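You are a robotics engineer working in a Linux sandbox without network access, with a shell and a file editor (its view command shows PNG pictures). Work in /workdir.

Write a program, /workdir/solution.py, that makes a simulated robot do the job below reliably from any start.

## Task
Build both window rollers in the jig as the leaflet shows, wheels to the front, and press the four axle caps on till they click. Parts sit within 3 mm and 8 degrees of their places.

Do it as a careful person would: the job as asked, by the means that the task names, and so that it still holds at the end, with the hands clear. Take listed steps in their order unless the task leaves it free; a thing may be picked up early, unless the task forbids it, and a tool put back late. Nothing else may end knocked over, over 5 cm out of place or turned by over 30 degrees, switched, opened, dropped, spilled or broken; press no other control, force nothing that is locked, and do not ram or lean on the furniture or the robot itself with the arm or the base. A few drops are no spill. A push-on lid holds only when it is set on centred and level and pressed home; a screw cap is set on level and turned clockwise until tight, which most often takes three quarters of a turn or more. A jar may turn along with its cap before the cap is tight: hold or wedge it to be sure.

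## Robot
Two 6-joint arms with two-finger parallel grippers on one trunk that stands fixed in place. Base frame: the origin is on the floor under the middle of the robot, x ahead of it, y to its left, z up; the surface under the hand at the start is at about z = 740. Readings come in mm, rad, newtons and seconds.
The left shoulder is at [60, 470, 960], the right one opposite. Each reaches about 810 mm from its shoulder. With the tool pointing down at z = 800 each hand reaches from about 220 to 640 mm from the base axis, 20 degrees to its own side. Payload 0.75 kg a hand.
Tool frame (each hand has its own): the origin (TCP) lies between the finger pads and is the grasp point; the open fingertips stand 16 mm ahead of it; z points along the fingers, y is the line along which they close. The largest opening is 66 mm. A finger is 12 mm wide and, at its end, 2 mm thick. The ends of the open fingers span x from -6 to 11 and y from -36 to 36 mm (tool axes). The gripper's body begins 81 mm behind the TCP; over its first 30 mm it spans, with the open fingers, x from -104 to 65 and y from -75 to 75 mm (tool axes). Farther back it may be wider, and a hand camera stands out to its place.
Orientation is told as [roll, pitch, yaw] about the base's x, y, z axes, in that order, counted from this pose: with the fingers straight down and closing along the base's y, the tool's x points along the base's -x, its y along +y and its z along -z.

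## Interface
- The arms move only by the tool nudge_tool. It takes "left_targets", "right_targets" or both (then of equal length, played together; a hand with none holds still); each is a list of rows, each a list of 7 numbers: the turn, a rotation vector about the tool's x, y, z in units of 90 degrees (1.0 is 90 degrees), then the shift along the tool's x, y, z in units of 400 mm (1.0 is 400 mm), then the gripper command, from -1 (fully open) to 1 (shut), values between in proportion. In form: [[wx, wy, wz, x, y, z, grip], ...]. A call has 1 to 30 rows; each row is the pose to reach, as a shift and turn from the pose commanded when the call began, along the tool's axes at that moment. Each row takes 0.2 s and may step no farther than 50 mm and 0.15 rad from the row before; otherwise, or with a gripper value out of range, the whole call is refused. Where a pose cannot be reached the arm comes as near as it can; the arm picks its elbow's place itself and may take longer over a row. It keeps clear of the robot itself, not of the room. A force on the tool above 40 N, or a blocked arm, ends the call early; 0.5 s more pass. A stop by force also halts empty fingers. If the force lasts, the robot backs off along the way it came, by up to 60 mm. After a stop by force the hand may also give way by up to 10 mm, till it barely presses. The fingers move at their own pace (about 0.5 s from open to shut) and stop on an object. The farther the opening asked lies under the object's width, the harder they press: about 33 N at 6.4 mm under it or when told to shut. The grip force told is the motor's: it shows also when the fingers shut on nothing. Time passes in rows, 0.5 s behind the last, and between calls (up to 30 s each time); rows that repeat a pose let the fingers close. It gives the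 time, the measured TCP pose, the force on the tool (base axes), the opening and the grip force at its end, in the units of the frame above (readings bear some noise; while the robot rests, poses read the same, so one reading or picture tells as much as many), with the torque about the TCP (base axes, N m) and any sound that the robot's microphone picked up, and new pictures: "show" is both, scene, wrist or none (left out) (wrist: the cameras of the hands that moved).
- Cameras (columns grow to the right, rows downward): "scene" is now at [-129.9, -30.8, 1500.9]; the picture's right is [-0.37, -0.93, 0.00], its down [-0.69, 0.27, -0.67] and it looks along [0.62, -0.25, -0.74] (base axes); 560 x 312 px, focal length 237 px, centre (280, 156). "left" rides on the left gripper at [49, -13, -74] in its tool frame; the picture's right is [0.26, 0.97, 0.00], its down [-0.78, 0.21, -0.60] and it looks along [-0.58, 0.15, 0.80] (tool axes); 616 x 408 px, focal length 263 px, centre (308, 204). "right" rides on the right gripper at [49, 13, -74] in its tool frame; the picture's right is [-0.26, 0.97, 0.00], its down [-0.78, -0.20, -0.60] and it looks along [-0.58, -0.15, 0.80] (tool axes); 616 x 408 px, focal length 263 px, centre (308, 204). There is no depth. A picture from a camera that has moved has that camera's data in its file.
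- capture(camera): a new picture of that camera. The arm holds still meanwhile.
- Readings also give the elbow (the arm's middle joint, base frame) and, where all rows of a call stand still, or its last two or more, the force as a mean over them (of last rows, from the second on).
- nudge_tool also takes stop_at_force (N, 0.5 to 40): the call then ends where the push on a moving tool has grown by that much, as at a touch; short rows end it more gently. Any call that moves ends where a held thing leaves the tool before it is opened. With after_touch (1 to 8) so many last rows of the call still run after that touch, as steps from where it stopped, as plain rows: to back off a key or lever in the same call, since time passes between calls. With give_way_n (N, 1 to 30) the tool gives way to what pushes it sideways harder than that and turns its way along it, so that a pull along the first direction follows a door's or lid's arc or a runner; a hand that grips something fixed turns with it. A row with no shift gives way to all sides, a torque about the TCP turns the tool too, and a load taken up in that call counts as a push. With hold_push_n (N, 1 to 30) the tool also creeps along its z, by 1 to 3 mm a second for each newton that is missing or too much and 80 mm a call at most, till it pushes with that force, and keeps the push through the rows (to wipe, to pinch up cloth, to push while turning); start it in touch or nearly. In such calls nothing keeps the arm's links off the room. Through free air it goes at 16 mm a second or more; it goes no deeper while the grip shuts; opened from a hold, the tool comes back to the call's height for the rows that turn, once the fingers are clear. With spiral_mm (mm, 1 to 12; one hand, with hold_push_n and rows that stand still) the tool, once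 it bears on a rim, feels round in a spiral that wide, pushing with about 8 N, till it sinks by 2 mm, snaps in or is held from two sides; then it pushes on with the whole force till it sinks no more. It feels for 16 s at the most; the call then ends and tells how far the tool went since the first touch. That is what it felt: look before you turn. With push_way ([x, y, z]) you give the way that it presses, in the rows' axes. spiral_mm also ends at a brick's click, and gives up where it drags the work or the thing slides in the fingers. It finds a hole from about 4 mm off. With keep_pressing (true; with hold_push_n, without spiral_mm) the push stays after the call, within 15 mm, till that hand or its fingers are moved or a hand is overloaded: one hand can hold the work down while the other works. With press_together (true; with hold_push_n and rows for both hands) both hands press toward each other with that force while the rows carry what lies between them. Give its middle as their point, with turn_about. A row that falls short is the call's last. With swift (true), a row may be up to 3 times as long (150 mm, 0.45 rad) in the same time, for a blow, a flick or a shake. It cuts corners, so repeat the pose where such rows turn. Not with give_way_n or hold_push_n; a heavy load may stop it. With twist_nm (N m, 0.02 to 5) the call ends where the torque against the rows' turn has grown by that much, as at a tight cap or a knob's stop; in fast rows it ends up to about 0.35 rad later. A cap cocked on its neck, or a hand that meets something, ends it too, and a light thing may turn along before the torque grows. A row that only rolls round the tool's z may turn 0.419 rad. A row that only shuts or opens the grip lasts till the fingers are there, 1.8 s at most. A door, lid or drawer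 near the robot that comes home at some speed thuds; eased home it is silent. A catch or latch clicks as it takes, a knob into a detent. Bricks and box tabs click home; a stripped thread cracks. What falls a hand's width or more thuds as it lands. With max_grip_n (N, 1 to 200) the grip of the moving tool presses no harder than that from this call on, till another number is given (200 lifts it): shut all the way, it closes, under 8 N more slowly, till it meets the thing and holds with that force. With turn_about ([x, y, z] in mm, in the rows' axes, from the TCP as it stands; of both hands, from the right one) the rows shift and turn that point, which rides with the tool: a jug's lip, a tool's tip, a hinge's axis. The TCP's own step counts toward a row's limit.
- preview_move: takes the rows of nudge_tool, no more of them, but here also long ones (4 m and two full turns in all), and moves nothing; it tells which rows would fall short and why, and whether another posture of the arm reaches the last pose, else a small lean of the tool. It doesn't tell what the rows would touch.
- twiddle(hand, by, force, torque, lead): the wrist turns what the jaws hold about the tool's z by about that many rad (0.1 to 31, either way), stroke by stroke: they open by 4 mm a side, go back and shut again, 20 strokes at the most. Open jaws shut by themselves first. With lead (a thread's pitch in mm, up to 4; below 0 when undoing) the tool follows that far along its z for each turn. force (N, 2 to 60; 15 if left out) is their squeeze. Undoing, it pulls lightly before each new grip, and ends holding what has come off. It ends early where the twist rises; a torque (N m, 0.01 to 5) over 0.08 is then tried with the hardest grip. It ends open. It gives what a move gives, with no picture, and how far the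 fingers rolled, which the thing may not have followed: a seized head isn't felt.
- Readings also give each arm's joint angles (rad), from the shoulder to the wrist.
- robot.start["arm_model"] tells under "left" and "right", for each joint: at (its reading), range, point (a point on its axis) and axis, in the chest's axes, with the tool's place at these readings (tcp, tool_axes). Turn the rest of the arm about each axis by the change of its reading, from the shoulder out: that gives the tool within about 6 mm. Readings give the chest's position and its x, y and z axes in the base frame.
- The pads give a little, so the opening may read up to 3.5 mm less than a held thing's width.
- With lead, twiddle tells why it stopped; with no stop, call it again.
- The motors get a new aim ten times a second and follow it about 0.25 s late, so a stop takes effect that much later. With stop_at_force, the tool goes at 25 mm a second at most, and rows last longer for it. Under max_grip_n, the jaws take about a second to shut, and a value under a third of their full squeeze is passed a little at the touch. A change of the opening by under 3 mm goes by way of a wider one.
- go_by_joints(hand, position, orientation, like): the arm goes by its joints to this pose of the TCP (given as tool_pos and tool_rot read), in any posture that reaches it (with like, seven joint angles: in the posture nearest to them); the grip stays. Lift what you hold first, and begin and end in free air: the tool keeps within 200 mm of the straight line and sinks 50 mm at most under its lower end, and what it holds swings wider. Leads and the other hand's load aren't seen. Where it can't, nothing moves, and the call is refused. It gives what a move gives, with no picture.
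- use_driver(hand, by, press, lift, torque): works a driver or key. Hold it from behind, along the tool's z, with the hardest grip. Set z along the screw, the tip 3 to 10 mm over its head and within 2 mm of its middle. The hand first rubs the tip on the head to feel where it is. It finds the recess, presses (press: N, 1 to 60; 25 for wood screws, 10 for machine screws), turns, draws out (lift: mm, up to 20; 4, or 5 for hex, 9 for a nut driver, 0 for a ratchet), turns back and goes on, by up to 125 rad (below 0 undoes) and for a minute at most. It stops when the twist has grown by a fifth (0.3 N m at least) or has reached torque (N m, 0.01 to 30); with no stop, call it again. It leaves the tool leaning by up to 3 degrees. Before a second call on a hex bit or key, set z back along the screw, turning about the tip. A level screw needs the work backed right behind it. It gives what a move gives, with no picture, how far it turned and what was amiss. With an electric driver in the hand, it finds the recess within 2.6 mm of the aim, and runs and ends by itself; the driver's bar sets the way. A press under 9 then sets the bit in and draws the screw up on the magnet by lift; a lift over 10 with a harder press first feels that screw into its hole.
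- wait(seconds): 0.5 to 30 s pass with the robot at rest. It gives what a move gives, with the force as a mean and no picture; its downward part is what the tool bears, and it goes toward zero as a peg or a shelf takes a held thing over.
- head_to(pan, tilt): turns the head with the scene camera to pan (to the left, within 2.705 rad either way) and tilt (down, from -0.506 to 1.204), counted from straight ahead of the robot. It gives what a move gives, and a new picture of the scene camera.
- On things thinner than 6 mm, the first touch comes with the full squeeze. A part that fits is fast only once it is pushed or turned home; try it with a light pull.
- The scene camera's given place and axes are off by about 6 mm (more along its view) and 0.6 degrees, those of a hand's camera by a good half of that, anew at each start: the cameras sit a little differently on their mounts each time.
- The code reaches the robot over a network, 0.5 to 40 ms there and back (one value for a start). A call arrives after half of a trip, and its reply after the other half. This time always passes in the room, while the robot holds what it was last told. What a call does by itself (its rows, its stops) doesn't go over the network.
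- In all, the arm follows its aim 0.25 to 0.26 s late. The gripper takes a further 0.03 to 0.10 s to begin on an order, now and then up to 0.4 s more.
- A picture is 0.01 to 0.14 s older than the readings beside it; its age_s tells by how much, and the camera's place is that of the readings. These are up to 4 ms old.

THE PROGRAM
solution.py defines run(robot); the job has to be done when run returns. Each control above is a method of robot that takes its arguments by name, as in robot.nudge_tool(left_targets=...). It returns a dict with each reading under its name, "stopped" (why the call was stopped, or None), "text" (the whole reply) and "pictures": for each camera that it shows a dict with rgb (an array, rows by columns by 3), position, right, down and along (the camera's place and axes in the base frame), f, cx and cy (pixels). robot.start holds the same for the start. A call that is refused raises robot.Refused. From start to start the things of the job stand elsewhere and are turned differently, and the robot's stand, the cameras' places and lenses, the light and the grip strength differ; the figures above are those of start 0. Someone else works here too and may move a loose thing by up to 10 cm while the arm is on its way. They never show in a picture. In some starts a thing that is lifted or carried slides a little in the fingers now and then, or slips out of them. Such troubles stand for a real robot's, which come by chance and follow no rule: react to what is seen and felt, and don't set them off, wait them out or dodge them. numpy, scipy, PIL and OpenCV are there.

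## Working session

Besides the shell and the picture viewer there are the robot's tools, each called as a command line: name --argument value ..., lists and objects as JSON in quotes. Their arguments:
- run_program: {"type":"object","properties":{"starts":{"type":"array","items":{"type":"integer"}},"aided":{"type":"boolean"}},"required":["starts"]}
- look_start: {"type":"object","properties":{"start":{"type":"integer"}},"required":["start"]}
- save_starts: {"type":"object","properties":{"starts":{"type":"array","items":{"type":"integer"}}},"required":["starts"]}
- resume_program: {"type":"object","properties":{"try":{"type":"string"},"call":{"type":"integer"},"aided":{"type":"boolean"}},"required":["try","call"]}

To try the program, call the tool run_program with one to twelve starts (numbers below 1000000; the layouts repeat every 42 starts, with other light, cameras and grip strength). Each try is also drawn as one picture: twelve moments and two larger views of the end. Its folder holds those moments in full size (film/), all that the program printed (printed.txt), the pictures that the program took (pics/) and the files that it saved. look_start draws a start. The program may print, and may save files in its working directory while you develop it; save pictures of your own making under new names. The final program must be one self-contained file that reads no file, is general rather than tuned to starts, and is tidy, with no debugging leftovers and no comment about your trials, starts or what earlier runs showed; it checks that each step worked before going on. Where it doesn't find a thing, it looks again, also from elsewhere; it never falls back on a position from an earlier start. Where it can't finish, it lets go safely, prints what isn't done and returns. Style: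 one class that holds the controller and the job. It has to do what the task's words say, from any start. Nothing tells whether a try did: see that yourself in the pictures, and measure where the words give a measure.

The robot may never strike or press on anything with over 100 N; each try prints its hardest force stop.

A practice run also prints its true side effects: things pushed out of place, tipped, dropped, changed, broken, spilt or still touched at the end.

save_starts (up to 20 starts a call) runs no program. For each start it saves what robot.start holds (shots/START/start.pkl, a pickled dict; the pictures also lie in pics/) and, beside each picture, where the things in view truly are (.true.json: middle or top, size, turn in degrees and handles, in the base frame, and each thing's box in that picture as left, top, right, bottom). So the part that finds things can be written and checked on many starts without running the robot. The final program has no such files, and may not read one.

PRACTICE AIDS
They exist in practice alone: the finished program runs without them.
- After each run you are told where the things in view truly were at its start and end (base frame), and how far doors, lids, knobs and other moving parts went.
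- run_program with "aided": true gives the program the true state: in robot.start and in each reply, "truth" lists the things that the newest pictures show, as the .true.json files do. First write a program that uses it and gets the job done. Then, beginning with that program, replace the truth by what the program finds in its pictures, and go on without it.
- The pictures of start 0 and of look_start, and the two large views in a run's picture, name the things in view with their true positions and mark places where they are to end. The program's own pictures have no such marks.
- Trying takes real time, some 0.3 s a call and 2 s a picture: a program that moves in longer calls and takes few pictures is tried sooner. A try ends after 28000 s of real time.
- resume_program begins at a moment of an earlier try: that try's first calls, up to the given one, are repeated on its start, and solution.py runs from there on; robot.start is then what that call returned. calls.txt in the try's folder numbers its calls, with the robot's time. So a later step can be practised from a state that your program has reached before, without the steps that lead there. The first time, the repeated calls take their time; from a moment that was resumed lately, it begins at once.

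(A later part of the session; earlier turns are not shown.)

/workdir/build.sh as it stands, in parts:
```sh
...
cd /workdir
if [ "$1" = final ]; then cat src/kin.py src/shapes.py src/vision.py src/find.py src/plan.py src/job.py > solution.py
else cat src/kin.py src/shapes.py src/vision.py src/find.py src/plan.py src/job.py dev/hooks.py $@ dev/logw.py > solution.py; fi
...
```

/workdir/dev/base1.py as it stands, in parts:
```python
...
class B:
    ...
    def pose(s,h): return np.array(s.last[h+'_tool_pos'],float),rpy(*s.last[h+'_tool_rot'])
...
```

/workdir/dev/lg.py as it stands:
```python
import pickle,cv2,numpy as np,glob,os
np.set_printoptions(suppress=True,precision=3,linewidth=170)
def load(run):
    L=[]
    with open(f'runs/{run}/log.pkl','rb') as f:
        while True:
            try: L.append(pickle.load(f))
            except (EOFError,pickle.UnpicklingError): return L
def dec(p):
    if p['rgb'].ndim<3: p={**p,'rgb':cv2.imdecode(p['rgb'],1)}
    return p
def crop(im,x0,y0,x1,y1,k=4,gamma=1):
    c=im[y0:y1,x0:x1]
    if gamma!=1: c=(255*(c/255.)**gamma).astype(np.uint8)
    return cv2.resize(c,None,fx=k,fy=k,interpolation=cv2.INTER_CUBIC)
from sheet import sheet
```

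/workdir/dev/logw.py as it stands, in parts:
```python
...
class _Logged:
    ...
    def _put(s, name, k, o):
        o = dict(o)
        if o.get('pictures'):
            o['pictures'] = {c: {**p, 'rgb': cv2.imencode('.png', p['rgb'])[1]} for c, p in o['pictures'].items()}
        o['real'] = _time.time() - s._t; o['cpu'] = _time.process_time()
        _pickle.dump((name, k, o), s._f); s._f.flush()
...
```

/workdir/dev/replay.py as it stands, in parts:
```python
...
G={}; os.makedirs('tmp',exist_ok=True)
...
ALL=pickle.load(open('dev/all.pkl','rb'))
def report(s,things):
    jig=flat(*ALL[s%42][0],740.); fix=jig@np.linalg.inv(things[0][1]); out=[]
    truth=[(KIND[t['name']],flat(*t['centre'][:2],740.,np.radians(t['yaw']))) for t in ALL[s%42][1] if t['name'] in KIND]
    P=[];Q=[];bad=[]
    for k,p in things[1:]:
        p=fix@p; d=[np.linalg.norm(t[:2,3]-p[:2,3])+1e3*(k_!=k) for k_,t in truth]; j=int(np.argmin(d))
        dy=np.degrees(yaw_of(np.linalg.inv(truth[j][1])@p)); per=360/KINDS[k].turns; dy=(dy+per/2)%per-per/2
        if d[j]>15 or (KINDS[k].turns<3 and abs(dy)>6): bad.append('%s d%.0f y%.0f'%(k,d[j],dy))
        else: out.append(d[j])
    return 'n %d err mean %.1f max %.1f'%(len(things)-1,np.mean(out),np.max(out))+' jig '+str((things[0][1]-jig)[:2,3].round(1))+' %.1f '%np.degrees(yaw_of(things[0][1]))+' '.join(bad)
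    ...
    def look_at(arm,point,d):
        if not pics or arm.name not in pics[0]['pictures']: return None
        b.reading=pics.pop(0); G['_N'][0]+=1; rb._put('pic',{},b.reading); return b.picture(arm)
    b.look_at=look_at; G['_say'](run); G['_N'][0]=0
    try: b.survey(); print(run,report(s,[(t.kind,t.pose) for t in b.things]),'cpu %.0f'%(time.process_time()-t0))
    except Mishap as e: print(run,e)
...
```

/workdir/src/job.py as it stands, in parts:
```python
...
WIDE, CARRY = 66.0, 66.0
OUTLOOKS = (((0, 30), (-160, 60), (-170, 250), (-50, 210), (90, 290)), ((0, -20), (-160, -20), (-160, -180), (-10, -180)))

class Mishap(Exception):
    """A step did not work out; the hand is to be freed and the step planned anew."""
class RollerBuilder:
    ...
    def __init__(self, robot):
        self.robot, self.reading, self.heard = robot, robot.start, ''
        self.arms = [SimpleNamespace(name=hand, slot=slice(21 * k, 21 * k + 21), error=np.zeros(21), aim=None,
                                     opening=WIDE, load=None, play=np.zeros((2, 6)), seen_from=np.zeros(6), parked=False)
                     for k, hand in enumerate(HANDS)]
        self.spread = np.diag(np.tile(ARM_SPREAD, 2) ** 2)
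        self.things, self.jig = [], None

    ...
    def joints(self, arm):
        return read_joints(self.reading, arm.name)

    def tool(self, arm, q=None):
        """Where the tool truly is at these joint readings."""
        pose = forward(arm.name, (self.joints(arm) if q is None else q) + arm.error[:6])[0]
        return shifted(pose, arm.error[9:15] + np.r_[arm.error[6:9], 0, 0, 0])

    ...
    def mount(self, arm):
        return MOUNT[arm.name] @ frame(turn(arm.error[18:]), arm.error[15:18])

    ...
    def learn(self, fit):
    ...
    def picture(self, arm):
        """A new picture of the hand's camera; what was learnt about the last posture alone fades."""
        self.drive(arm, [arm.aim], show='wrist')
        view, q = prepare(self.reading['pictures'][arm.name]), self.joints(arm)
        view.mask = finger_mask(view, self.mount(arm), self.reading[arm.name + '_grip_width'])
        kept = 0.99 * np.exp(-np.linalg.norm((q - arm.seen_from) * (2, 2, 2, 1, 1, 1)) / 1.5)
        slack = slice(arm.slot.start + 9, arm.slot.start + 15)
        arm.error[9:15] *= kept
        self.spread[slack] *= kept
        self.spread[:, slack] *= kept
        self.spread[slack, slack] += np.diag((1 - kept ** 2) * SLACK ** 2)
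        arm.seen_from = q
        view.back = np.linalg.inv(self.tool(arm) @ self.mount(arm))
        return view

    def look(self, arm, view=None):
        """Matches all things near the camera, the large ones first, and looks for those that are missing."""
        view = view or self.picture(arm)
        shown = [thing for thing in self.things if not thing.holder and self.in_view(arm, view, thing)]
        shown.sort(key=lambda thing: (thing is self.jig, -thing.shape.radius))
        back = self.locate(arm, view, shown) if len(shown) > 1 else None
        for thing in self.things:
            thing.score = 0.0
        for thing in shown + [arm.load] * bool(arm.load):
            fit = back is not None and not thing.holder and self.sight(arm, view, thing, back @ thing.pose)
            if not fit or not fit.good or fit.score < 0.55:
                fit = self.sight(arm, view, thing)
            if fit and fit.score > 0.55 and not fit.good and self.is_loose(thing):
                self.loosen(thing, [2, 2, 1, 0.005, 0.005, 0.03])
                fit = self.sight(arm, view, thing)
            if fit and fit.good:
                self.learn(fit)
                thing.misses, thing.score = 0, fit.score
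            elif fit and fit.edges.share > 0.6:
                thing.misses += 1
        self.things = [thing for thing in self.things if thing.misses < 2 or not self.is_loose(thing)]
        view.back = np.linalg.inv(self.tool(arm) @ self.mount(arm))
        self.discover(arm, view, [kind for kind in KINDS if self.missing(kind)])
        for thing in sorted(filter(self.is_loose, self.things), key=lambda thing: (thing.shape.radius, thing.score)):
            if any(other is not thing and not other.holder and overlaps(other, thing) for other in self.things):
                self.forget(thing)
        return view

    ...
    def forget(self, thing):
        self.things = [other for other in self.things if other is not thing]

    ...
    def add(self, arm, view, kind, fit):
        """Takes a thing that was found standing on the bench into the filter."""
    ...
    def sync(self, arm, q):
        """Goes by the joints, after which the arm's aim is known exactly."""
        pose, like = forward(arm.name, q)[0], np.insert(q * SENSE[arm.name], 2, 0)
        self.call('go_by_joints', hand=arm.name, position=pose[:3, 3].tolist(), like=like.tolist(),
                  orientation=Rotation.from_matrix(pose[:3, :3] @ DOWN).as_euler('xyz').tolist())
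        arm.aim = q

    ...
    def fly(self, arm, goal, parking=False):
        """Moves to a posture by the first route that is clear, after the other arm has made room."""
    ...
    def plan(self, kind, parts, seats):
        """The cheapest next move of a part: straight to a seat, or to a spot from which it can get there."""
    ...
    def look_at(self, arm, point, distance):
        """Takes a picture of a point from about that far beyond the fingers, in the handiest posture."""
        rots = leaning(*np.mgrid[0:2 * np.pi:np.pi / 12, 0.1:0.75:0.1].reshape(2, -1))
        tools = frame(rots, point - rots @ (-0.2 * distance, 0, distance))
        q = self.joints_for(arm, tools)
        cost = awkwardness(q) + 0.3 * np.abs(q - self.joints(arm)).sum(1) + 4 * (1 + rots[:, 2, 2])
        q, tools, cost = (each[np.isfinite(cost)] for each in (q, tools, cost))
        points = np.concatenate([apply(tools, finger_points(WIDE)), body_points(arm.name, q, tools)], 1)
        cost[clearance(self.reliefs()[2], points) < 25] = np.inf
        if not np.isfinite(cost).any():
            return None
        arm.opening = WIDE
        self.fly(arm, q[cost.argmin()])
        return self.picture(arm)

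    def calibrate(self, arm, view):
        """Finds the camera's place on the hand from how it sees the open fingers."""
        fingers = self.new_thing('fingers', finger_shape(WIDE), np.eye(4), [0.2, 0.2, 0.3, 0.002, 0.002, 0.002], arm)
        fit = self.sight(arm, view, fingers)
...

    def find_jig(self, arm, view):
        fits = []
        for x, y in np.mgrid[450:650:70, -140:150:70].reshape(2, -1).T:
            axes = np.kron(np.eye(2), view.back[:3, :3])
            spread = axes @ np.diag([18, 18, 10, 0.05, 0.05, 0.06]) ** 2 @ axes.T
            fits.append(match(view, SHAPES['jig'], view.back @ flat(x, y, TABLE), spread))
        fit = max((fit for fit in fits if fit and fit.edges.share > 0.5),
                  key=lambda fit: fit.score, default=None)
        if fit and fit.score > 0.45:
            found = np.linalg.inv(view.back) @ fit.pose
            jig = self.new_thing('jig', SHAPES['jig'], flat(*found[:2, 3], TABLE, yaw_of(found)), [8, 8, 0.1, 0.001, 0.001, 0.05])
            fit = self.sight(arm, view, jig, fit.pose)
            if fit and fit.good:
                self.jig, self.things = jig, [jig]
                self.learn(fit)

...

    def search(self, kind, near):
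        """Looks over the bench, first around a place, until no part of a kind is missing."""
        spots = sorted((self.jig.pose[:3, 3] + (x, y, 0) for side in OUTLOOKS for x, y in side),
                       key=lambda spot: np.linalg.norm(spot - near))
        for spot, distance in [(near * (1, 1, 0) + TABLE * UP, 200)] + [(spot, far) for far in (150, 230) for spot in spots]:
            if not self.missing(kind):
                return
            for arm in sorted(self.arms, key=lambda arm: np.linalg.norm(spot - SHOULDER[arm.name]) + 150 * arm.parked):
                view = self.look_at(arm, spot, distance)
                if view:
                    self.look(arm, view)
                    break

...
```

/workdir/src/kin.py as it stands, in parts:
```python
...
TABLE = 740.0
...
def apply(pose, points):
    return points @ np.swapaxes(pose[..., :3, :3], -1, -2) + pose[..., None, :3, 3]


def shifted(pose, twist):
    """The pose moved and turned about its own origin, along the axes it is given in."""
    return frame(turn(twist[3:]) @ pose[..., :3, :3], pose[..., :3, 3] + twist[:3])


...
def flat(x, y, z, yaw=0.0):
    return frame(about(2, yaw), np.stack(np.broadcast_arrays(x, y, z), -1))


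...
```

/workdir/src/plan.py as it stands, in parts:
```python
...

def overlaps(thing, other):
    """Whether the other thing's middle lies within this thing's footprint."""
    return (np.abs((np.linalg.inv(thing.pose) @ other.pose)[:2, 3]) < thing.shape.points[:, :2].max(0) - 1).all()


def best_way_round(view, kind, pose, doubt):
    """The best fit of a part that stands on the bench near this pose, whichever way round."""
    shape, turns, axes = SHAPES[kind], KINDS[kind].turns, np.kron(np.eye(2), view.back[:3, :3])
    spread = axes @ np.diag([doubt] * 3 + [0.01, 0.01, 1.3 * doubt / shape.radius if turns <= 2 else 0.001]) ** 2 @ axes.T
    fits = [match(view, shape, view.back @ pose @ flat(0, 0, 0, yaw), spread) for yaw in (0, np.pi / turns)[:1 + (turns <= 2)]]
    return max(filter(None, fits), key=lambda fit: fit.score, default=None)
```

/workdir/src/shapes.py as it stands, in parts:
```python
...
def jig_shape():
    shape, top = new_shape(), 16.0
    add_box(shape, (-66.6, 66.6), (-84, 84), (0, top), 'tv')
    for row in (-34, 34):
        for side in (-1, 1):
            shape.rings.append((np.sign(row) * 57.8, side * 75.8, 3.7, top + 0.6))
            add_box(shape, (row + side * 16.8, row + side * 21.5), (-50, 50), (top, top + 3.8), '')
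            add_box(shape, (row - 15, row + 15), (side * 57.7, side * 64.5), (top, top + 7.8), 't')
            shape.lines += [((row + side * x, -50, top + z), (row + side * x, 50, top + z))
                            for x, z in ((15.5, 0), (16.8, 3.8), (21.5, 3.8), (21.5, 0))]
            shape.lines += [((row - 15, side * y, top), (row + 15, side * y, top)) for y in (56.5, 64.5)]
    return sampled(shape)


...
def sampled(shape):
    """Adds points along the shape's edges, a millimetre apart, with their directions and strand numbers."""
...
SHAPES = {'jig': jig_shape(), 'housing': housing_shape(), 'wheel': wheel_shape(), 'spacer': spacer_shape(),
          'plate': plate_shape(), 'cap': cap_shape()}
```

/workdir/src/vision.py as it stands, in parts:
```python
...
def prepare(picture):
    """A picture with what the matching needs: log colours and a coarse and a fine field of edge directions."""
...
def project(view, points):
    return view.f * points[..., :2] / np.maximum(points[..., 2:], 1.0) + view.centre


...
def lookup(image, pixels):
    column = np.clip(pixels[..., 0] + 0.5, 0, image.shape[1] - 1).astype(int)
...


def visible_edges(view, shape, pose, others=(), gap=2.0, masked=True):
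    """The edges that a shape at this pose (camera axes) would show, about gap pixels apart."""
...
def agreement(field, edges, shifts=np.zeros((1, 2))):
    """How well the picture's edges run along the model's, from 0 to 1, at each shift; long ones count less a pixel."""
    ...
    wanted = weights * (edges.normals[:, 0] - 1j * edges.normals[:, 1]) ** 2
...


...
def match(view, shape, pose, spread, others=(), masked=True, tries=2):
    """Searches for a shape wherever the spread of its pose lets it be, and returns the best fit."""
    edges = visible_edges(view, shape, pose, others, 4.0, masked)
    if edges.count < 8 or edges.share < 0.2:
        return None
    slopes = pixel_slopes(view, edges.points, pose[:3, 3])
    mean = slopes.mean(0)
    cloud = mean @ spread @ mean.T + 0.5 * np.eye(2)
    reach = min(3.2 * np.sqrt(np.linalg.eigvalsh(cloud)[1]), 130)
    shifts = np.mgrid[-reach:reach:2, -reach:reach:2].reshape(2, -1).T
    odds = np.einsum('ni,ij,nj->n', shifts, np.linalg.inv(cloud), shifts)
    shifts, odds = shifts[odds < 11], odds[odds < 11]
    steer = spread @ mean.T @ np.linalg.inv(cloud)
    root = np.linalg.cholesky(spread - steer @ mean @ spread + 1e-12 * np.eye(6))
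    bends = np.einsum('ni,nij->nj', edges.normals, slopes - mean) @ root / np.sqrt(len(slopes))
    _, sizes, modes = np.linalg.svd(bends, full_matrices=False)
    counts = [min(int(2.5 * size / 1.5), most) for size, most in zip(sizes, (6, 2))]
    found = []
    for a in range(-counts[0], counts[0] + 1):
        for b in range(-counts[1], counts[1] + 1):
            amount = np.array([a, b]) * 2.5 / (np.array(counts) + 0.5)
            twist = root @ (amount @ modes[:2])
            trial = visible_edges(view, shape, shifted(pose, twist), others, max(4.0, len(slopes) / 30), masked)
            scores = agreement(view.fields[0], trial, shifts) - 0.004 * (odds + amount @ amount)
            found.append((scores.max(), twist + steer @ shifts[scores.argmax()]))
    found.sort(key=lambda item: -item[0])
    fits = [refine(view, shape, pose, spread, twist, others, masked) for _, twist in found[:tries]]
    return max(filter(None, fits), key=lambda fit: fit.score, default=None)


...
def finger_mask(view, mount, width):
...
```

```bash
cd /workdir; cat > dev/t22.py <<'E'
import sys; sys.path.insert(0,'dev')
from replay import *
C=sum([pickle.load(open(f,'rb')) for f in glob.glob('tmp/cams*.pkl')],[])
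ims=[]
for run,i in (('015_start7',1),('015_start13',1),('015_start2',6),('015_start9',1),('015_start7',7),('015_start12',6)):
    c=[c for c in C if c['run']==run and c['i']==i][0]; view=prepare(c['pic']); view.mask=c['mask']
    u=project(view,(c['back']@c['jig'])[:3,3]+[0,0,0]).astype(int); x0,y0=np.clip(u-(115,125),0,(616-230,408-230))
    im=crop(c['pic']['rgb'],x0,y0,x0+230,y0+230,2,.8).copy(); ims.append(im)
cv2.imwrite('view/v.png',np.vstack([np.hstack(ims[:3]),np.hstack(ims[3:])])[...,::-1])
S=SHAPES['jig']; st={}
for c in C:
    view=prepare(c['pic']); view.mask=c['mask']; e=visible_edges(view,S,c['back']@c['jig'])
    if e.share<.4: continue
    v=(lookup(view.fields[1],e.pixels)*(e.normals[:,0]-1j*e.normals[:,1])**2).real
    for k in np.unique(e.strands):
        if (e.strands==k).sum()>3: st.setdefault(k,[]).append(v[e.strands==k].mean())
for k in sorted(st):
    p=S.points[S.strands==k]; print(k,p[0].round(0),p[-1].round(0),len(st[k]),'%.2f %.2f'%(np.mean(st[k]),np.percentile(st[k],20)),end=' | ' if k%2==0 else '\n')
E
python3 dev/t22.py
```

```text
0 [-66. -84.  16.] [ 66. -84.  16.] 35 0.60 0.46 | 2 [ 67. -84.  16.] [67. 84. 16.] 53 0.88 0.82 | 4 [66. 84. 16.] [-66.  84.  16.] 41 0.82 0.67 | 5 [67. 84.  0.] [67. 84. 16.] 4 0.12 -0.07
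6 [-67.  84.  16.] [-67. -84.  16.] 53 0.66 0.47 | 7 [-67.  84.   0.] [-67.  84.  16.] 4 0.83 0.77
8 [-48. -64.  24.] [-20. -64.  24.] 32 0.53 0.32 | 9 [-19. -64.  24.] [-19. -58.  24.] 5 -0.05 -0.32
10 [-20. -58.  24.] [-48. -58.  24.] 34 0.76 0.54 | 11 [-49. -58.  24.] [-49. -64.  24.] 2 0.49 0.42
12 [-50. -50.  16.] [-50.  50.  16.] 47 0.69 0.44 | 13 [-51. -50.  20.] [-51.  50.  20.] 53 0.63 0.44
14 [-56. -50.  20.] [-56.  50.  20.] 53 0.71 0.52 | 15 [-56. -50.  16.] [-56.  50.  16.] 21 0.86 0.81
16 [-48. -56.  16.] [-20. -56.  16.] 33 0.80 0.69 | 17 [-48. -64.  16.] [-20. -64.  16.] 4 0.49 0.39
18 [-48.  58.  24.] [-20.  58.  24.] 48 0.58 0.36 | 19 [-19.  58.  24.] [-19.  64.  24.] 11 0.45 0.05
20 [-20.  64.  24.] [-48.  64.  24.] 46 0.67 0.54 | 21 [-49.  64.  24.] [-49.  58.  24.] 9 0.67 0.51
22 [-18. -50.  16.] [-18.  50.  16.] 51 0.84 0.67 | 23 [-17. -50.  20.] [-17.  50.  20.] 53 0.65 0.43
24 [-12. -50.  20.] [-12.  50.  20.] 53 0.58 0.35 | 25 [-12. -50.  16.] [-12.  50.  16.] 27 0.59 0.44
26 [-48.  56.  16.] [-20.  56.  16.] 35 0.67 0.52 | 27 [-48.  64.  16.] [-20.  64.  16.] 20 0.67 0.57
28 [ 20. -64.  24.] [ 48. -64.  24.] 28 0.43 0.09 | 29 [ 49. -64.  24.] [ 49. -58.  24.] 2 0.90 0.87
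30 [ 48. -58.  24.] [ 20. -58.  24.] 31 0.76 0.64 | 31 [ 19. -58.  24.] [ 19. -64.  24.] 3 0.01 -0.26
32 [ 18. -50.  16.] [18. 50. 16.] 35 0.59 0.39 | 33 [ 17. -50.  20.] [17. 50. 20.] 53 0.59 0.34
34 [ 12. -50.  20.] [12. 50. 20.] 53 0.65 0.40 | 35 [ 12. -50.  16.] [12. 50. 16.] 47 0.73 0.64
36 [ 20. -56.  16.] [ 48. -56.  16.] 29 0.68 0.50 | 37 [ 20. -64.  16.] [ 48. -64.  16.] 4 0.40 0.27
38 [20. 58. 24.] [48. 58. 24.] 47 0.58 0.30 | 39 [49. 58. 24.] [49. 64. 24.] 6 0.49 0.22
40 [48. 64. 24.] [20. 64. 24.] 43 0.61 0.34 | 41 [19. 64. 24.] [19. 58. 24.] 12 0.51 0.42
42 [ 50. -50.  16.] [50. 50. 16.] 53 0.78 0.63 | 43 [ 51. -50.  20.] [51. 50. 20.] 53 0.65 0.42
44 [ 56. -50.  20.] [56. 50. 20.] 53 0.74 0.60 | 45 [ 56. -50.  16.] [56. 50. 16.] 6 0.52 0.34
46 [20. 56. 16.] [48. 56. 16.] 34 0.67 0.46 | 47 [20. 64. 16.] [48. 64. 16.] 19 0.68 0.48
48 [-54. -76.  17.] [-54. -77.  17.] 30 0.67 0.53 | 49 [-54.  76.  17.] [-54.  75.  17.] 43 0.58 0.39
50 [ 62. -76.  17.] [ 61. -77.  17.] 20 0.54 0.43 | 51 [62. 76. 17.] [61. 75. 17.] 35 0.57 0.28
```

View /workdir/view/v.png

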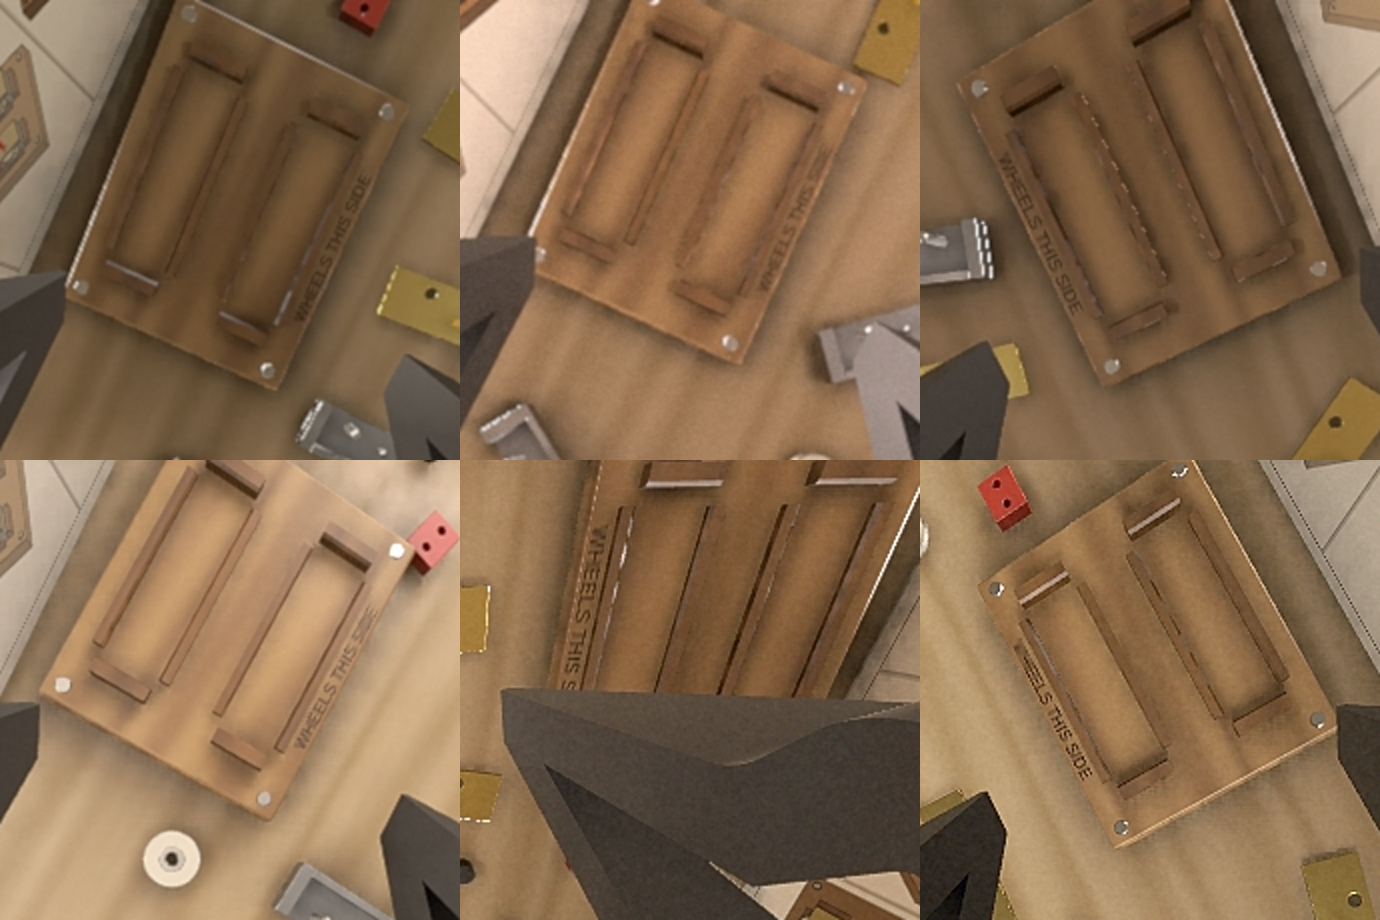

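```bash
cd /workdir; cat > dev/t23.py <<'E'
import sys; sys.path.insert(0,'dev')
from replay import *
import copy
C=sum([pickle.load(open(f,'rb')) for f in sorted(glob.glob('tmp/cams*.pkl'))],[])
rep=int(sys.argv[1]); tries=int(sys.argv[2])
S=jig_shape(); S.rings=S.rings*rep; S=sampled(S); rng=np.random.default_rng(0); res=[]
for c in C:
    view=prepare(c['pic']); view.mask=c['mask']; true=c['back']@c['jig']; e=visible_edges(view,S,true)
    if e.share<.5: continue
    axes=np.kron(np.eye(2), c['back'][:3, :3]); ts=agreement(view.fields[1],e)[0]; bad=[]
    for k in range(3):
        sp=np.array([18,18,10,.05,.05,.06]); pose=shifted(true,axes@(sp*rng.normal(size=6)*[1,1,.8,.8,.8,.6]))
        f=match(view,S,pose,axes@np.diag(sp)**2@axes.T,tries=tries)
        d=np.abs(project(view,apply(f.pose,S.points))-project(view,apply(true,S.points))).mean() if f else 99
        res.append((d,f.score if f else 0,ts,np.linalg.norm(true[:3,3])))
R=np.array(res); ok=R[:,0]<1
print(rep,tries,'n',len(R),'ok',ok.mean().round(2),'near',ok[R[:,3]<330].mean().round(2),'ok score pct',np.percentile(R[ok,1],[0,10,50]),'bad score pct',np.percentile(R[~ok,1],[50,90,100]),'bad above true',((R[:,1]>R[:,2]+.02)&~ok).sum())
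E
(python3 dev/t23.py 1 2; python3 dev/t23.py 4 2;python3 dev/t23.py 4 8) & (python3 dev/t23.py 1 8; python3 dev/t23.py 8 2;python3 dev/t23.py 8 8); wait
```

```text
1 2 n 144 ok 0.49 near 0.67 ok score pct [0.53 0.63 0.73] bad score pct [0.61 0.73 0.77] bad above true 9
1 8 n 144 ok 0.64 near 0.77 ok score pct [0.52 0.64 0.73] bad score pct [0.64 0.75 0.84] bad above true 16
4 2 n 141 ok 0.5 near 0.62 ok score pct [0.53 0.62 0.73] bad score pct [0.55 0.7  0.79] bad above true 7
8 2 n 135 ok 0.56 near 0.65 ok score pct [0.49 0.59 0.73] bad score pct [0.52 0.69 0.81] bad above true 9
4 8 n 141 ok 0.66 near 0.82 ok score pct [0.48 0.58 0.73] bad score pct [0.63 0.74 0.81] bad above true 13
8 8 n 135 ok 0.68 near 0.82 ok score pct [0.49 0.58 0.72] bad score pct [0.6  0.68 0.81] bad above true 14
```

```bash
cd /workdir; sed -i "s/^print(rep.*/print(rep,tries,'n',len(R),np.histogram(R[:,0],[0,1,1.5,2,3,5,10,1000])[0],'near',np.histogram(R[R[:,3]<330,0],[0,1,1.5,2,3,5,10,1000])[0],'bad above true',((R[:,1]>R[:,2]+.02)\&(R[:,0]>1.5)).sum())/" dev/t23.py
(python3 dev/t23.py 1 2; python3 dev/t23.py 4 2;python3 dev/t23.py 4 8) & (python3 dev/t23.py 1 8; python3 dev/t23.py 8 2;python3 dev/t23.py 8 8); wait
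```

```text
1 2 n 144 [70  7  6 12 31 18  0] near [40  3  0  4  8  5  0] bad above true 7
1 8 n 144 [92  6  4  6 22 14  0] near [46  0  1  0  7  6  0] bad above true 11
4 2 n 141 [70  6  7 14 25 15  4] near [37  0  1  9 12  1  0] bad above true 4
8 2 n 135 [75  5  6  9 18 19  3] near [39  2  2  3  8  5  1] bad above true 7
4 8 n 141 [93  6  8  5 18  9  2] near [49  1  0  3  6  1  0] bad above true 10
8 8 n 135 [92  9  7  8  5 10  4] near [49  1  2  3  2  3  0] bad above true 8
```

```bash
cd /workdir; sed -e 's/sp=np.array(\[18,18,10,.05,.05,.06\])/sp=np.array([15,15,1.5,.006,.006,.03])/' dev/t23.py > dev/t24.py
(python3 dev/t24.py 1 2; python3 dev/t24.py 4 2;python3 dev/t24.py 4 8) & (python3 dev/t24.py 1 8; python3 dev/t24.py 8 2;python3 dev/t24.py 2 4); wait
```

```text
1 2 n 144 [104   4   4   2  23   6   1] near [44  2  1  0 10  3  0] bad above true 3
1 8 n 144 [107   3   3   2  22   6   1] near [47  1  1  0  9  2  0] bad above true 3
4 2 n 141 [111   2   3   5  10   9   1] near [52  0  1  2  4  1  0] bad above true 1
8 2 n 135 [111   3   1   6   6   7   1] near [54  0  0  1  4  1  0] bad above true 3
4 8 n 141 [112   1   4   3  11   8   2] near [53  0  1  1  4  1  0] bad above true 2
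2 4 n 141 [104   1   4   3  17  11   1] near [45  1  1  1  9  3  0] bad above true 1
```

```bash
cd /workdir; cp src/vision.py tmp/vision_old.py; python3 - <<'E'
s=open('src/vision.py').read()
old="""            scores = agreement(view.fields[0], trial, shifts) - 0.004 * (odds + amount @ amount)
            found.append((scores.max(), twist + steer @ shifts[scores.argmax()]))
"""
new="""            scores = agreement(view.fields[0], trial, shifts) - 0.004 * (odds + amount @ amount)
            best = np.argsort(-scores)[:40]
            near = (shifts[best, None] + np.mgrid[-1:2, -1:2].reshape(2, -1).T).reshape(-1, 2)
            scores = np.repeat(scores[best], 9) + FW * agreement(view.fields[1], trial, near)
            found.append((scores.max(), twist + steer @ near[scores.argmax()]))
"""
assert old in s
open('src/vision.py','w').write(s.replace(old,new))
E
sed -i "s/^import copy/G['FW']=float(sys.argv[3])/" dev/t23.py dev/t24.py
(python3 dev/t24.py 1 2 1; python3 dev/t24.py 4 2 1;python3 dev/t24.py 4 2 3;  python3 dev/t23.py 4 4 3) & (python3 dev/t24.py 1 2 3; python3 dev/t24.py 8 2 3;python3 dev/t23.py 1 4 3; python3 dev/t23.py 8 4 3); wait
```

```text
1 2 n 144 [119   0   5   2  14   3   1] near [51  0  2  0  6  1  0] bad above true 7
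1 2 n 144 [113   0   3   3  20   4   1] near [50  0  1  0  8  1  0] bad above true 9
4 2 n 141 [116   2   1   4  10   5   3] near [53  0  0  2  5  0  0] bad above true 0
8 2 n 135 [121   0   4   1   2   5   2] near [55  0  1  1  2  1  0] bad above true 2
4 2 n 141 [120   2   0   2   9   5   3] near [55  0  0  1  4  0  0] bad above true 0
1 4 n 144 [101   6   7   9  13   8   0] near [46  1  0  4  7  2  0] bad above true 11
4 4 n 141 [105   5   8   6   6   9   2] near [51  0  2  5  1  1  0] bad above true 8
8 4 n 135 [97  9  6  4  5 13  1] near [48  5  0  1  2  4  0] bad above true 11
```

```bash
cd /workdir; sed -e "s/^        res.append.*/&\n        if d>2: print(c['run'][4:],c['i'],'share %.1f dist %.0f d %.1f true %.2f got %.2f'%(e.share,np.linalg.norm(true[:3,3]),d,ts,f.score if f else 0),(axes.T@twist_between(true,f.pose)*[1,1,1,57,57,57]).round(1) if f else '','prior',(axes.T@twist_between(true,pose)*[1,1,1,57,57,57])[[0,1,5]].round(0))/" dev/t24.py > dev/t25.py; python3 dev/t25.py 4 2 3
```

```text
start13 6 share 0.8 dist 309 d 2.7 true 0.58 got 0.49 [ 3.5 -0.9  1.2  0.   0.6 -2.1] prior [ -7. -18.  -0.]
start13 6 share 0.8 dist 309 d 3.6 true 0.58 got 0.55 [ 4.9  0.3  1.7 -0.5 -0.1 -0. ] prior [24. 20.  1.]
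start7 0 share 0.8 dist 397 d 2.6 true 0.45 got 0.43 [ 4.7 -1.5 -4.2 -0.5 -0.2  1.7] prior [ 1. 30. -1.]
start7 7 share 0.5 dist 342 d 4.7 true 0.69 got 0.66 [-0.1 -6.6  2.   0.3 -0.4  0.1] prior [ 5. -5.  1.]
start26 7 share 0.6 dist 347 d 5.8 true 0.68 got 0.68 [-0.9  8.8  0.3  0.5  0.4  0.5] prior [-10.  10.  -0.]
start1 1 share 0.9 dist 306 d 4.3 true 0.66 got 0.55 [ 0.3  6.7 -0.2  0.6 -0.3  0. ] prior [25.  9. -1.]
start1 2 share 0.6 dist 342 d 7.5 true 0.80 got 0.63 [-0.8 -9.   0.5 -0.4  0.5 -0.3] prior [-21.  30.  -1.]
start1 2 share 0.6 dist 342 d 14.9 true 0.80 got 0.76 [-0.6 18.1  0.2 -0.   0.4 -0.1] prior [11. 21.  1.]
start1 7 share 0.6 dist 336 d 6.8 true 0.75 got 0.65 [-0.3  9.7  0.8  0.5  0.1 -0. ] prior [-22.  32.   1.]
start9 7 share 0.7 dist 347 d 9.2 true 0.73 got 0.65 [ 0.7 12.1  0.5  0.1 -0.5 -0. ] prior [ 2. 21.  0.]
start9 7 share 0.7 dist 347 d 13.1 true 0.73 got 0.63 [-0.  17.5  1.6  0.2 -0.1  0.1] prior [ 8. 26. -1.]
start12 1 share 0.9 dist 316 d 3.7 true 0.62 got 0.51 [ 0.2  5.2 -1.1 -0.  -0.7 -0.4] prior [29. 28. -1.]
start14 2 share 0.6 dist 348 d 15.0 true 0.80 got 0.64 [-2.4 19.7  4.2 -0.   0.4 -0. ] prior [ 7. 23.  1.]
start14 2 share 0.6 dist 348 d 7.8 true 0.80 got 0.67 [-1.9 -9.1  3.4 -0.1  0.1  0. ] prior [-10. -25.   1.]
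start14 6 share 0.9 dist 305 d 3.8 true 0.71 got 0.40 [-1.2  5.3  3.5  0.5 -0.   1.4] prior [26.  2.  0.]
start14 9 share 0.7 dist 350 d 3.6 true 0.67 got 0.51 [-0.8 -5.7  0.7 -0.4  0.8 -0.9] prior [  5. -18.   0.]
start28 7 share 0.5 dist 340 d 3.5 true 0.77 got 0.70 [-0.8  4.4  2.7  0.7  0.3 -0. ] prior [ 9. 36.  1.]
start33 7 share 0.6 dist 341 d 4.5 true 0.69 got 0.67 [-1.1  6.7  2.   0.1  0.3 -0.1] prior [-1. -8.  0.]
start33 7 share 0.6 dist 341 d 4.5 true 0.69 got 0.67 [-1.1  6.7  2.  -0.   0.3 -0.2] prior [-1.  7.  0.]
4 2 n 141 [120   2   0   2   9   5   3] near [55  0  0  1  4  0  0] bad above true 0
```

```bash
cd /workdir; sed -i "s/        else: out.append(d\[j\])/        else: out.append(d[j]); bad+=['(%s %.0f)'%(k,d[j])]*int(d[j]>4)/" dev/replay.py; python3 dev/replay.py -l 015_start1 015_start12 015_start14 015_start9 015_start2; python3 - <<'E'
import pickle
A=pickle.load(open('/workdir/dev/all.pkl','rb'))
print([ (s,len([t for t in A[s][1] if t['name'] in ('roller housing','gold cover plate','red spacer','nylon wheel','black axle cap')])) for s in range(42) if len([t for t in A[s][1] if t['name'] in ('roller housing','gold cover plate','red spacer','nylon wheel','black axle cap')])!=14])
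E
```

```text
015_start1 n 14 err mean 1.2 max 9.1 jig [-1.1 -0.4] -0.0 (cap 9)
015_start12 n 14 err mean 1.2 max 9.1 jig [-1.9  1.4] 0.4 (cap 9)
015_start14 n 14 err mean 1.5 max 10.8 jig [-0.3 -3.1] -0.1 (cap 11)
015_start9 n 14 err mean 1.3 max 8.3 jig [5.3 2.5] 0.1 (cap 8)
015_start2 n 14 err mean 2.4 max 4.3 jig [4.5 1.1] 0.4 (cap 4)
[(3, 13), (4, 13), (12, 13), (18, 13), (19, 13), (28, 13), (32, 13), (34, 13), (35, 13)]
```

```bash
cd /workdir; cat > dev/t26.py <<'E'
import sys; sys.path.insert(0,'dev')
from replay import *
for run in sys.argv[1:]:
    L=load(run); s=int(run.split('start')[1]); o=[o for n,k,o in L if n=='look'][-1]
    fix=flat(*ALL[s%42][0],740.)@np.linalg.inv(o['things'][0][2])
    print(run,[(fix@t[2])[:2,3].round() for t in o['things'] if t[0]=='cap'],[t['centre'][:2] for t in ALL[s%42][1] if 'cap' in t['name']])
E
python3 dev/t26.py 015_start1 015_start12 015_start14 015_start9
```

```text
015_start1 [array([282., -39.]), array([ 317., -156.]), array([300., -73.]), array([ 380., -208.])] [[282.0, -39.0], [301.0, -73.0], [379.0, -217.0], [317.0, -155.0]]
015_start12 [array([474., -84.]), array([ 485., -133.]), array([ 397., -164.]), array([ 399., -154.])] [[485.0, -133.0], [474.0, -84.0], [398.0, -163.0]]
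015_start14 [array([ 432., -258.]), array([ 395., -281.]), array([ 364., -351.]), array([ 363., -362.])] [[496.0, -306.0], [431.0, -258.0], [394.0, -281.0], [362.0, -362.0]]
015_start9 [array([ 443., -255.]), array([ 486., -252.]), array([ 345., -375.]), array([ 442., -263.])] [[442.0, -263.0], [545.0, -277.0], [486.0, -252.0], [346.0, -373.0]]
```

```bash
cd /workdir; python3 - <<'E'
import re
s=open('src/vision.py').read()
s=s.replace("FW * agreement(view.fields[1], trial, near)","2 * agreement(view.fields[1], trial, near)")
open('src/vision.py','w').write(s)

s=open('src/shapes.py').read()
s=s.replace("shape.rings.append((np.sign(row) * 57.8, side * 75.8, 3.7, top + 0.6))",
 "shape.rings += [(np.sign(row) * 57.8, side * 75.8, 3.7, top + 0.6)] * 4  # The screws stand out most.")
open('src/shapes.py','w').write(s)

s=open('src/plan.py').read()
old=s[s.index('def overlaps'):s.index('def best_way_round')]
new='''def overlaps(thing, other):
    """Whether the other thing stands so near that both cannot be where they seem."""
    reach = thing.shape.points[:, :2].max(0) + other.shape.points[:, :2].max(0).min() - 2
    place = np.abs((np.linalg.inv(thing.pose) @ other.pose)[:3, 3])
    return np.linalg.norm(place[:2] / reach, 2 if not len(thing.shape.boxes) else 4) < 1 and place[2] < 3


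'''
s=s.replace(old,new)
open('src/plan.py','w').write(s)

s=open('src/job.py').read()
old=s[s.index('    def find_jig'):s.index('    def search')]
new='''    def find_jig(self, view, around, step, spread):
        """The best fit of the jig in a picture, sought from a grid of places."""
        axes = np.kron(np.eye(2), view.back[:3, :3])
        fits = [match(view, SHAPES['jig'], view.back @ around @ flat(x, y, 0), axes @ np.diag(spread) ** 2 @ axes.T)
                for x, y in step * np.mgrid[-1:2, -2:3].reshape(2, -1).T]
        return max((fit for fit in fits if fit and fit.edges.share > 0.5 and fit.score > 0.42),
                   key=lambda fit: fit.score, default=None)

    def spot_jig(self):
        """Finds roughly where the jig stands, which tells where the bench and the leaflet are."""
        for x, y in ((560, 20), (510, -70), (510, 70)):
            for arm in self.arms:
                view = self.look_at(arm, np.array([x, y, TABLE]), 290)
                fit = view and self.find_jig(view, flat(530, 0, TABLE), 65, [18, 18, 10, 0.05, 0.05, 0.06])
                if fit:
                    self.jig = SimpleNamespace(pose=flat(*(np.linalg.inv(view.back) @ fit.pose)[:2, 3], TABLE))
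                    return self.look(arm, view)
        raise Mishap('the jig was not found')

    def measure_jig(self):
        """Measures the jig from near by, with a camera whose place is known from the parts around it."""
        rough = self.jig.pose
        self.forget(self.jig)
        for distance in (170, 140, 220):
            for arm in sorted(self.arms, key=lambda arm: arm.parked):
                view = self.look_at(arm, rough[:3, 3], distance)
                fit = view and self.find_jig(self.look(arm, view), rough, 14, [7, 7, 1.5, 0.006, 0.006, 0.03])
                jig = fit and fit.score > 0.5 and self.add(arm, view, 'jig', fit)
                if jig:
                    self.jig = jig
                    return
        raise Mishap('the jig could not be measured')

    def survey(self):
        """Finds the parts and the jig, and brings both cameras into agreement with them."""
        for arm in self.arms:
            self.sync(arm, self.joints(arm))
        self.spot_jig()
        for arm, spots in zip(self.arms, OUTLOOKS):
            for x, y in spots:
                view = self.look_at(arm, self.jig.pose[:3, 3] + (x, y, 0), 220)
                if view:
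                    self.look(arm, view)
        self.measure_jig()

'''
s=s.replace(old,new)
s=s.replace('''        self.fly(arm, q[cost.argmin()])
        return self.picture(arm)
''','''        self.fly(arm, q[cost.argmin()])
        view = self.picture(arm)
        if arm.slot.stop and not arm.calibrated:
            self.calibrate(arm, view)
        return view
'''.replace('arm.slot.stop and ',''))
s=s.replace('''            self.learn(fit)
            view.mask = finger_mask(view, self.mount(arm), WIDE)''','''            self.learn(fit)
            arm.calibrated = True
            view.mask = finger_mask(view, self.mount(arm), WIDE)''')
s=s.replace("seen_from=np.zeros(6), parked=False)","seen_from=np.zeros(6), parked=False,\n                                     calibrated=False)")
s=s.replace('''            view.back = np.linalg.inv(self.tool(arm) @ self.mount(arm))
        else:
            self.forget(thing)
''','''            view.back = np.linalg.inv(self.tool(arm) @ self.mount(arm))
            return thing
        return self.forget(thing)
''')
s=s.replace("OUTLOOKS = (((0, 30), (-160, 60), (-170, 250), (-50, 210), (90, 290)), ((0, -20), (-160, -20), (-160, -180), (-10, -180)))",
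"OUTLOOKS = (((-60, 60), (-160, 60), (-170, 250), (-50, 210), (90, 290)), ((-80, 0), (-160, -40), (-160, -180), (-10, -180)))")
open('src/job.py','w').write(s)

s=open('dev/replay.py').read()
s=s.replace("b.reading=pics.pop(0); G['_N'][0]+=1; rb._put('pic',{},b.reading); return b.picture(arm)","b.reading=pics.pop(0); G['_N'][0]+=1; rb._put('pic',{},b.reading); v=b.picture(arm); arm.calibrated or b.calibrate(arm,v); return v")
s=s.replace("    jig=flat(*ALL","    things=sorted(things,key=lambda t:t[0]!='jig')\n    jig=flat(*ALL")
s=s.replace("    try: b.survey();","    b.arms[0].parked=True; pics.append(pics[6])\n    try: b.survey();")
open('dev/replay.py','w').write(s)
E
grep -n "calibrat" src/job.py; (python3 dev/replay.py 015_start13 015_start7 015_start26 015_start2 015_start1 & python3 dev/replay.py 015_start9 015_start12 015_start14 015_start28 015_start33; wait)
```

```text
24:                                     calibrated=False)
424:        if not arm.calibrated:
425:            self.calibrate(arm, view)
428:    def calibrate(self, arm, view):
434:            arm.calibrated = True
015_start9 n 14 err mean 0.9 max 2.6 jig [11.3  0.7] 0.2  cpu 51
015_start12 n 14 err mean 0.7 max 2.3 jig [-3.2  4.8] 0.5 cap d64 y-7 cpu 53
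015_start14 n 14 err mean 1.2 max 1.8 jig [3.5 1.1] 0.4  cpu 43
015_start28 n 14 err mean 1.0 max 2.0 jig [ 0.1 -4.6] -0.3 spacer d179 y89 cpu 57
015_start33 n 14 err mean 1.7 max 2.9 jig [ 2.  -1.5] 0.1  cpu 34
015_start13 n 14 err mean 4.4 max 13.7 jig [ 9.  -4.6] -1.5 (housing 11) (wheel 13) (wheel 14) (spacer 12) cpu 45
015_start7 the jig could not be measured
015_start26 n 14 err mean 1.6 max 2.7 jig [ 3.1 -2. ] 0.2  cpu 47
015_start2 n 14 err mean 0.8 max 1.4 jig [ 3.5 -7.6] -0.5  cpu 57
015_start1 n 14 err mean 1.7 max 3.8 jig [ 6. -1.] -0.2  cpu 50
```

```bash
cd /workdir; python3 dev/replay.py 015_start13 015_start7; grep -E "look|LOCATE|MISHAP|\] \[" tmp/trace.txt | cut -c1-170
```

```text
015_start13 n 14 err mean 4.4 max 13.7 jig [ 9.  -4.6] -1.5 (housing 11) (wheel 13) (wheel 14) (spacer 12) cpu 40
015_start7 the jig could not be measured
   1  look l fi*=0.90/1.0/2 ho=0.66/1.0/1 ho=0.56/1.0/2 n 8
   2  look l ho=0.62/1.0/3 ho!0.18/0.8/11 ho!0.52/0.7/7 sp!-0.09/1.0/10 wh!0.38/1.0/5 n 9
   3  look l ho=0.45/0.2/2 ho=0.48/0.2/2 ho=0.59/1.0/3 n 10
   4  look l ho=0.65/0.7/2 n 10
   5  look l ho=0.64/1.0/1 n 10
   6  look l ho=0.67/0.8/1 n 10
   7  look r fi*=0.87/1.0/1 ho=0.51/0.9/2 ho=0.69/0.9/2 sp!0.44/1.0/12 wh!0.43/1.0/22 wh!0.17/1.0/1 wh!0.30/1.0/21 wh!0.15/1.0/2 ca!0.32/1.0/4 n 14
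   8  look r ho=0.73/0.8/5 ca!0.11/1.0/3 ca!0.33/1.0/5 n 14
   9  look r ca!0.29/1.0/3 ca!0.26/1.0/4 n 14
  10  look r ho=0.68/0.9/3 n 14
  11  look r ho=0.69/0.9/2 wh!0.20/1.0/1 wh!0.19/1.0/0 wh!0.08/1.0/1 wh!0.07/1.0/1 n 14
  11 left [-0.21  0.29  0.14  0.65 -2.08 -2.1 ] [-3.97 -5.25  1.18] [-2.02  3.78 -1.98]
  11 right [-1.23 -0.18  0.44 -0.53 -0.36  1.34] [-0.87  7.54  1.68] [ 1.51  1.93 -0.16]
   1  look l fi*=0.90/1.0/1 ho=0.68/1.0/2 n 1
   2  look l ho=0.76/1.0/4 n 6
   3  look l ho=0.65/1.0/2 n 8
   4  look l ho=0.54/0.7/2 ho=0.57/0.7/4 n 8
   5  look l ho=0.69/1.0/3 ho=0.63/1.0/3 n 8
   6  look l ho=0.74/1.0/2 ho=0.57/1.0/3 n 8
   7  look r fi*=0.92/1.0/2 ho=0.66/0.7/1 n 13
   8  look r n 14
   9  look r ca!0.26/1.0/3 ca!0.28/1.0/1 n 14
  10  look r n 14
  11  look r ho=0.67/0.7/1 n 14
  11  MISHAP survey the jig could not be measured
```

```bash
cd /workdir; python3 dev/vw.py rp_015_start13 1 2 3 7 -f
```

```text
(no output)
```

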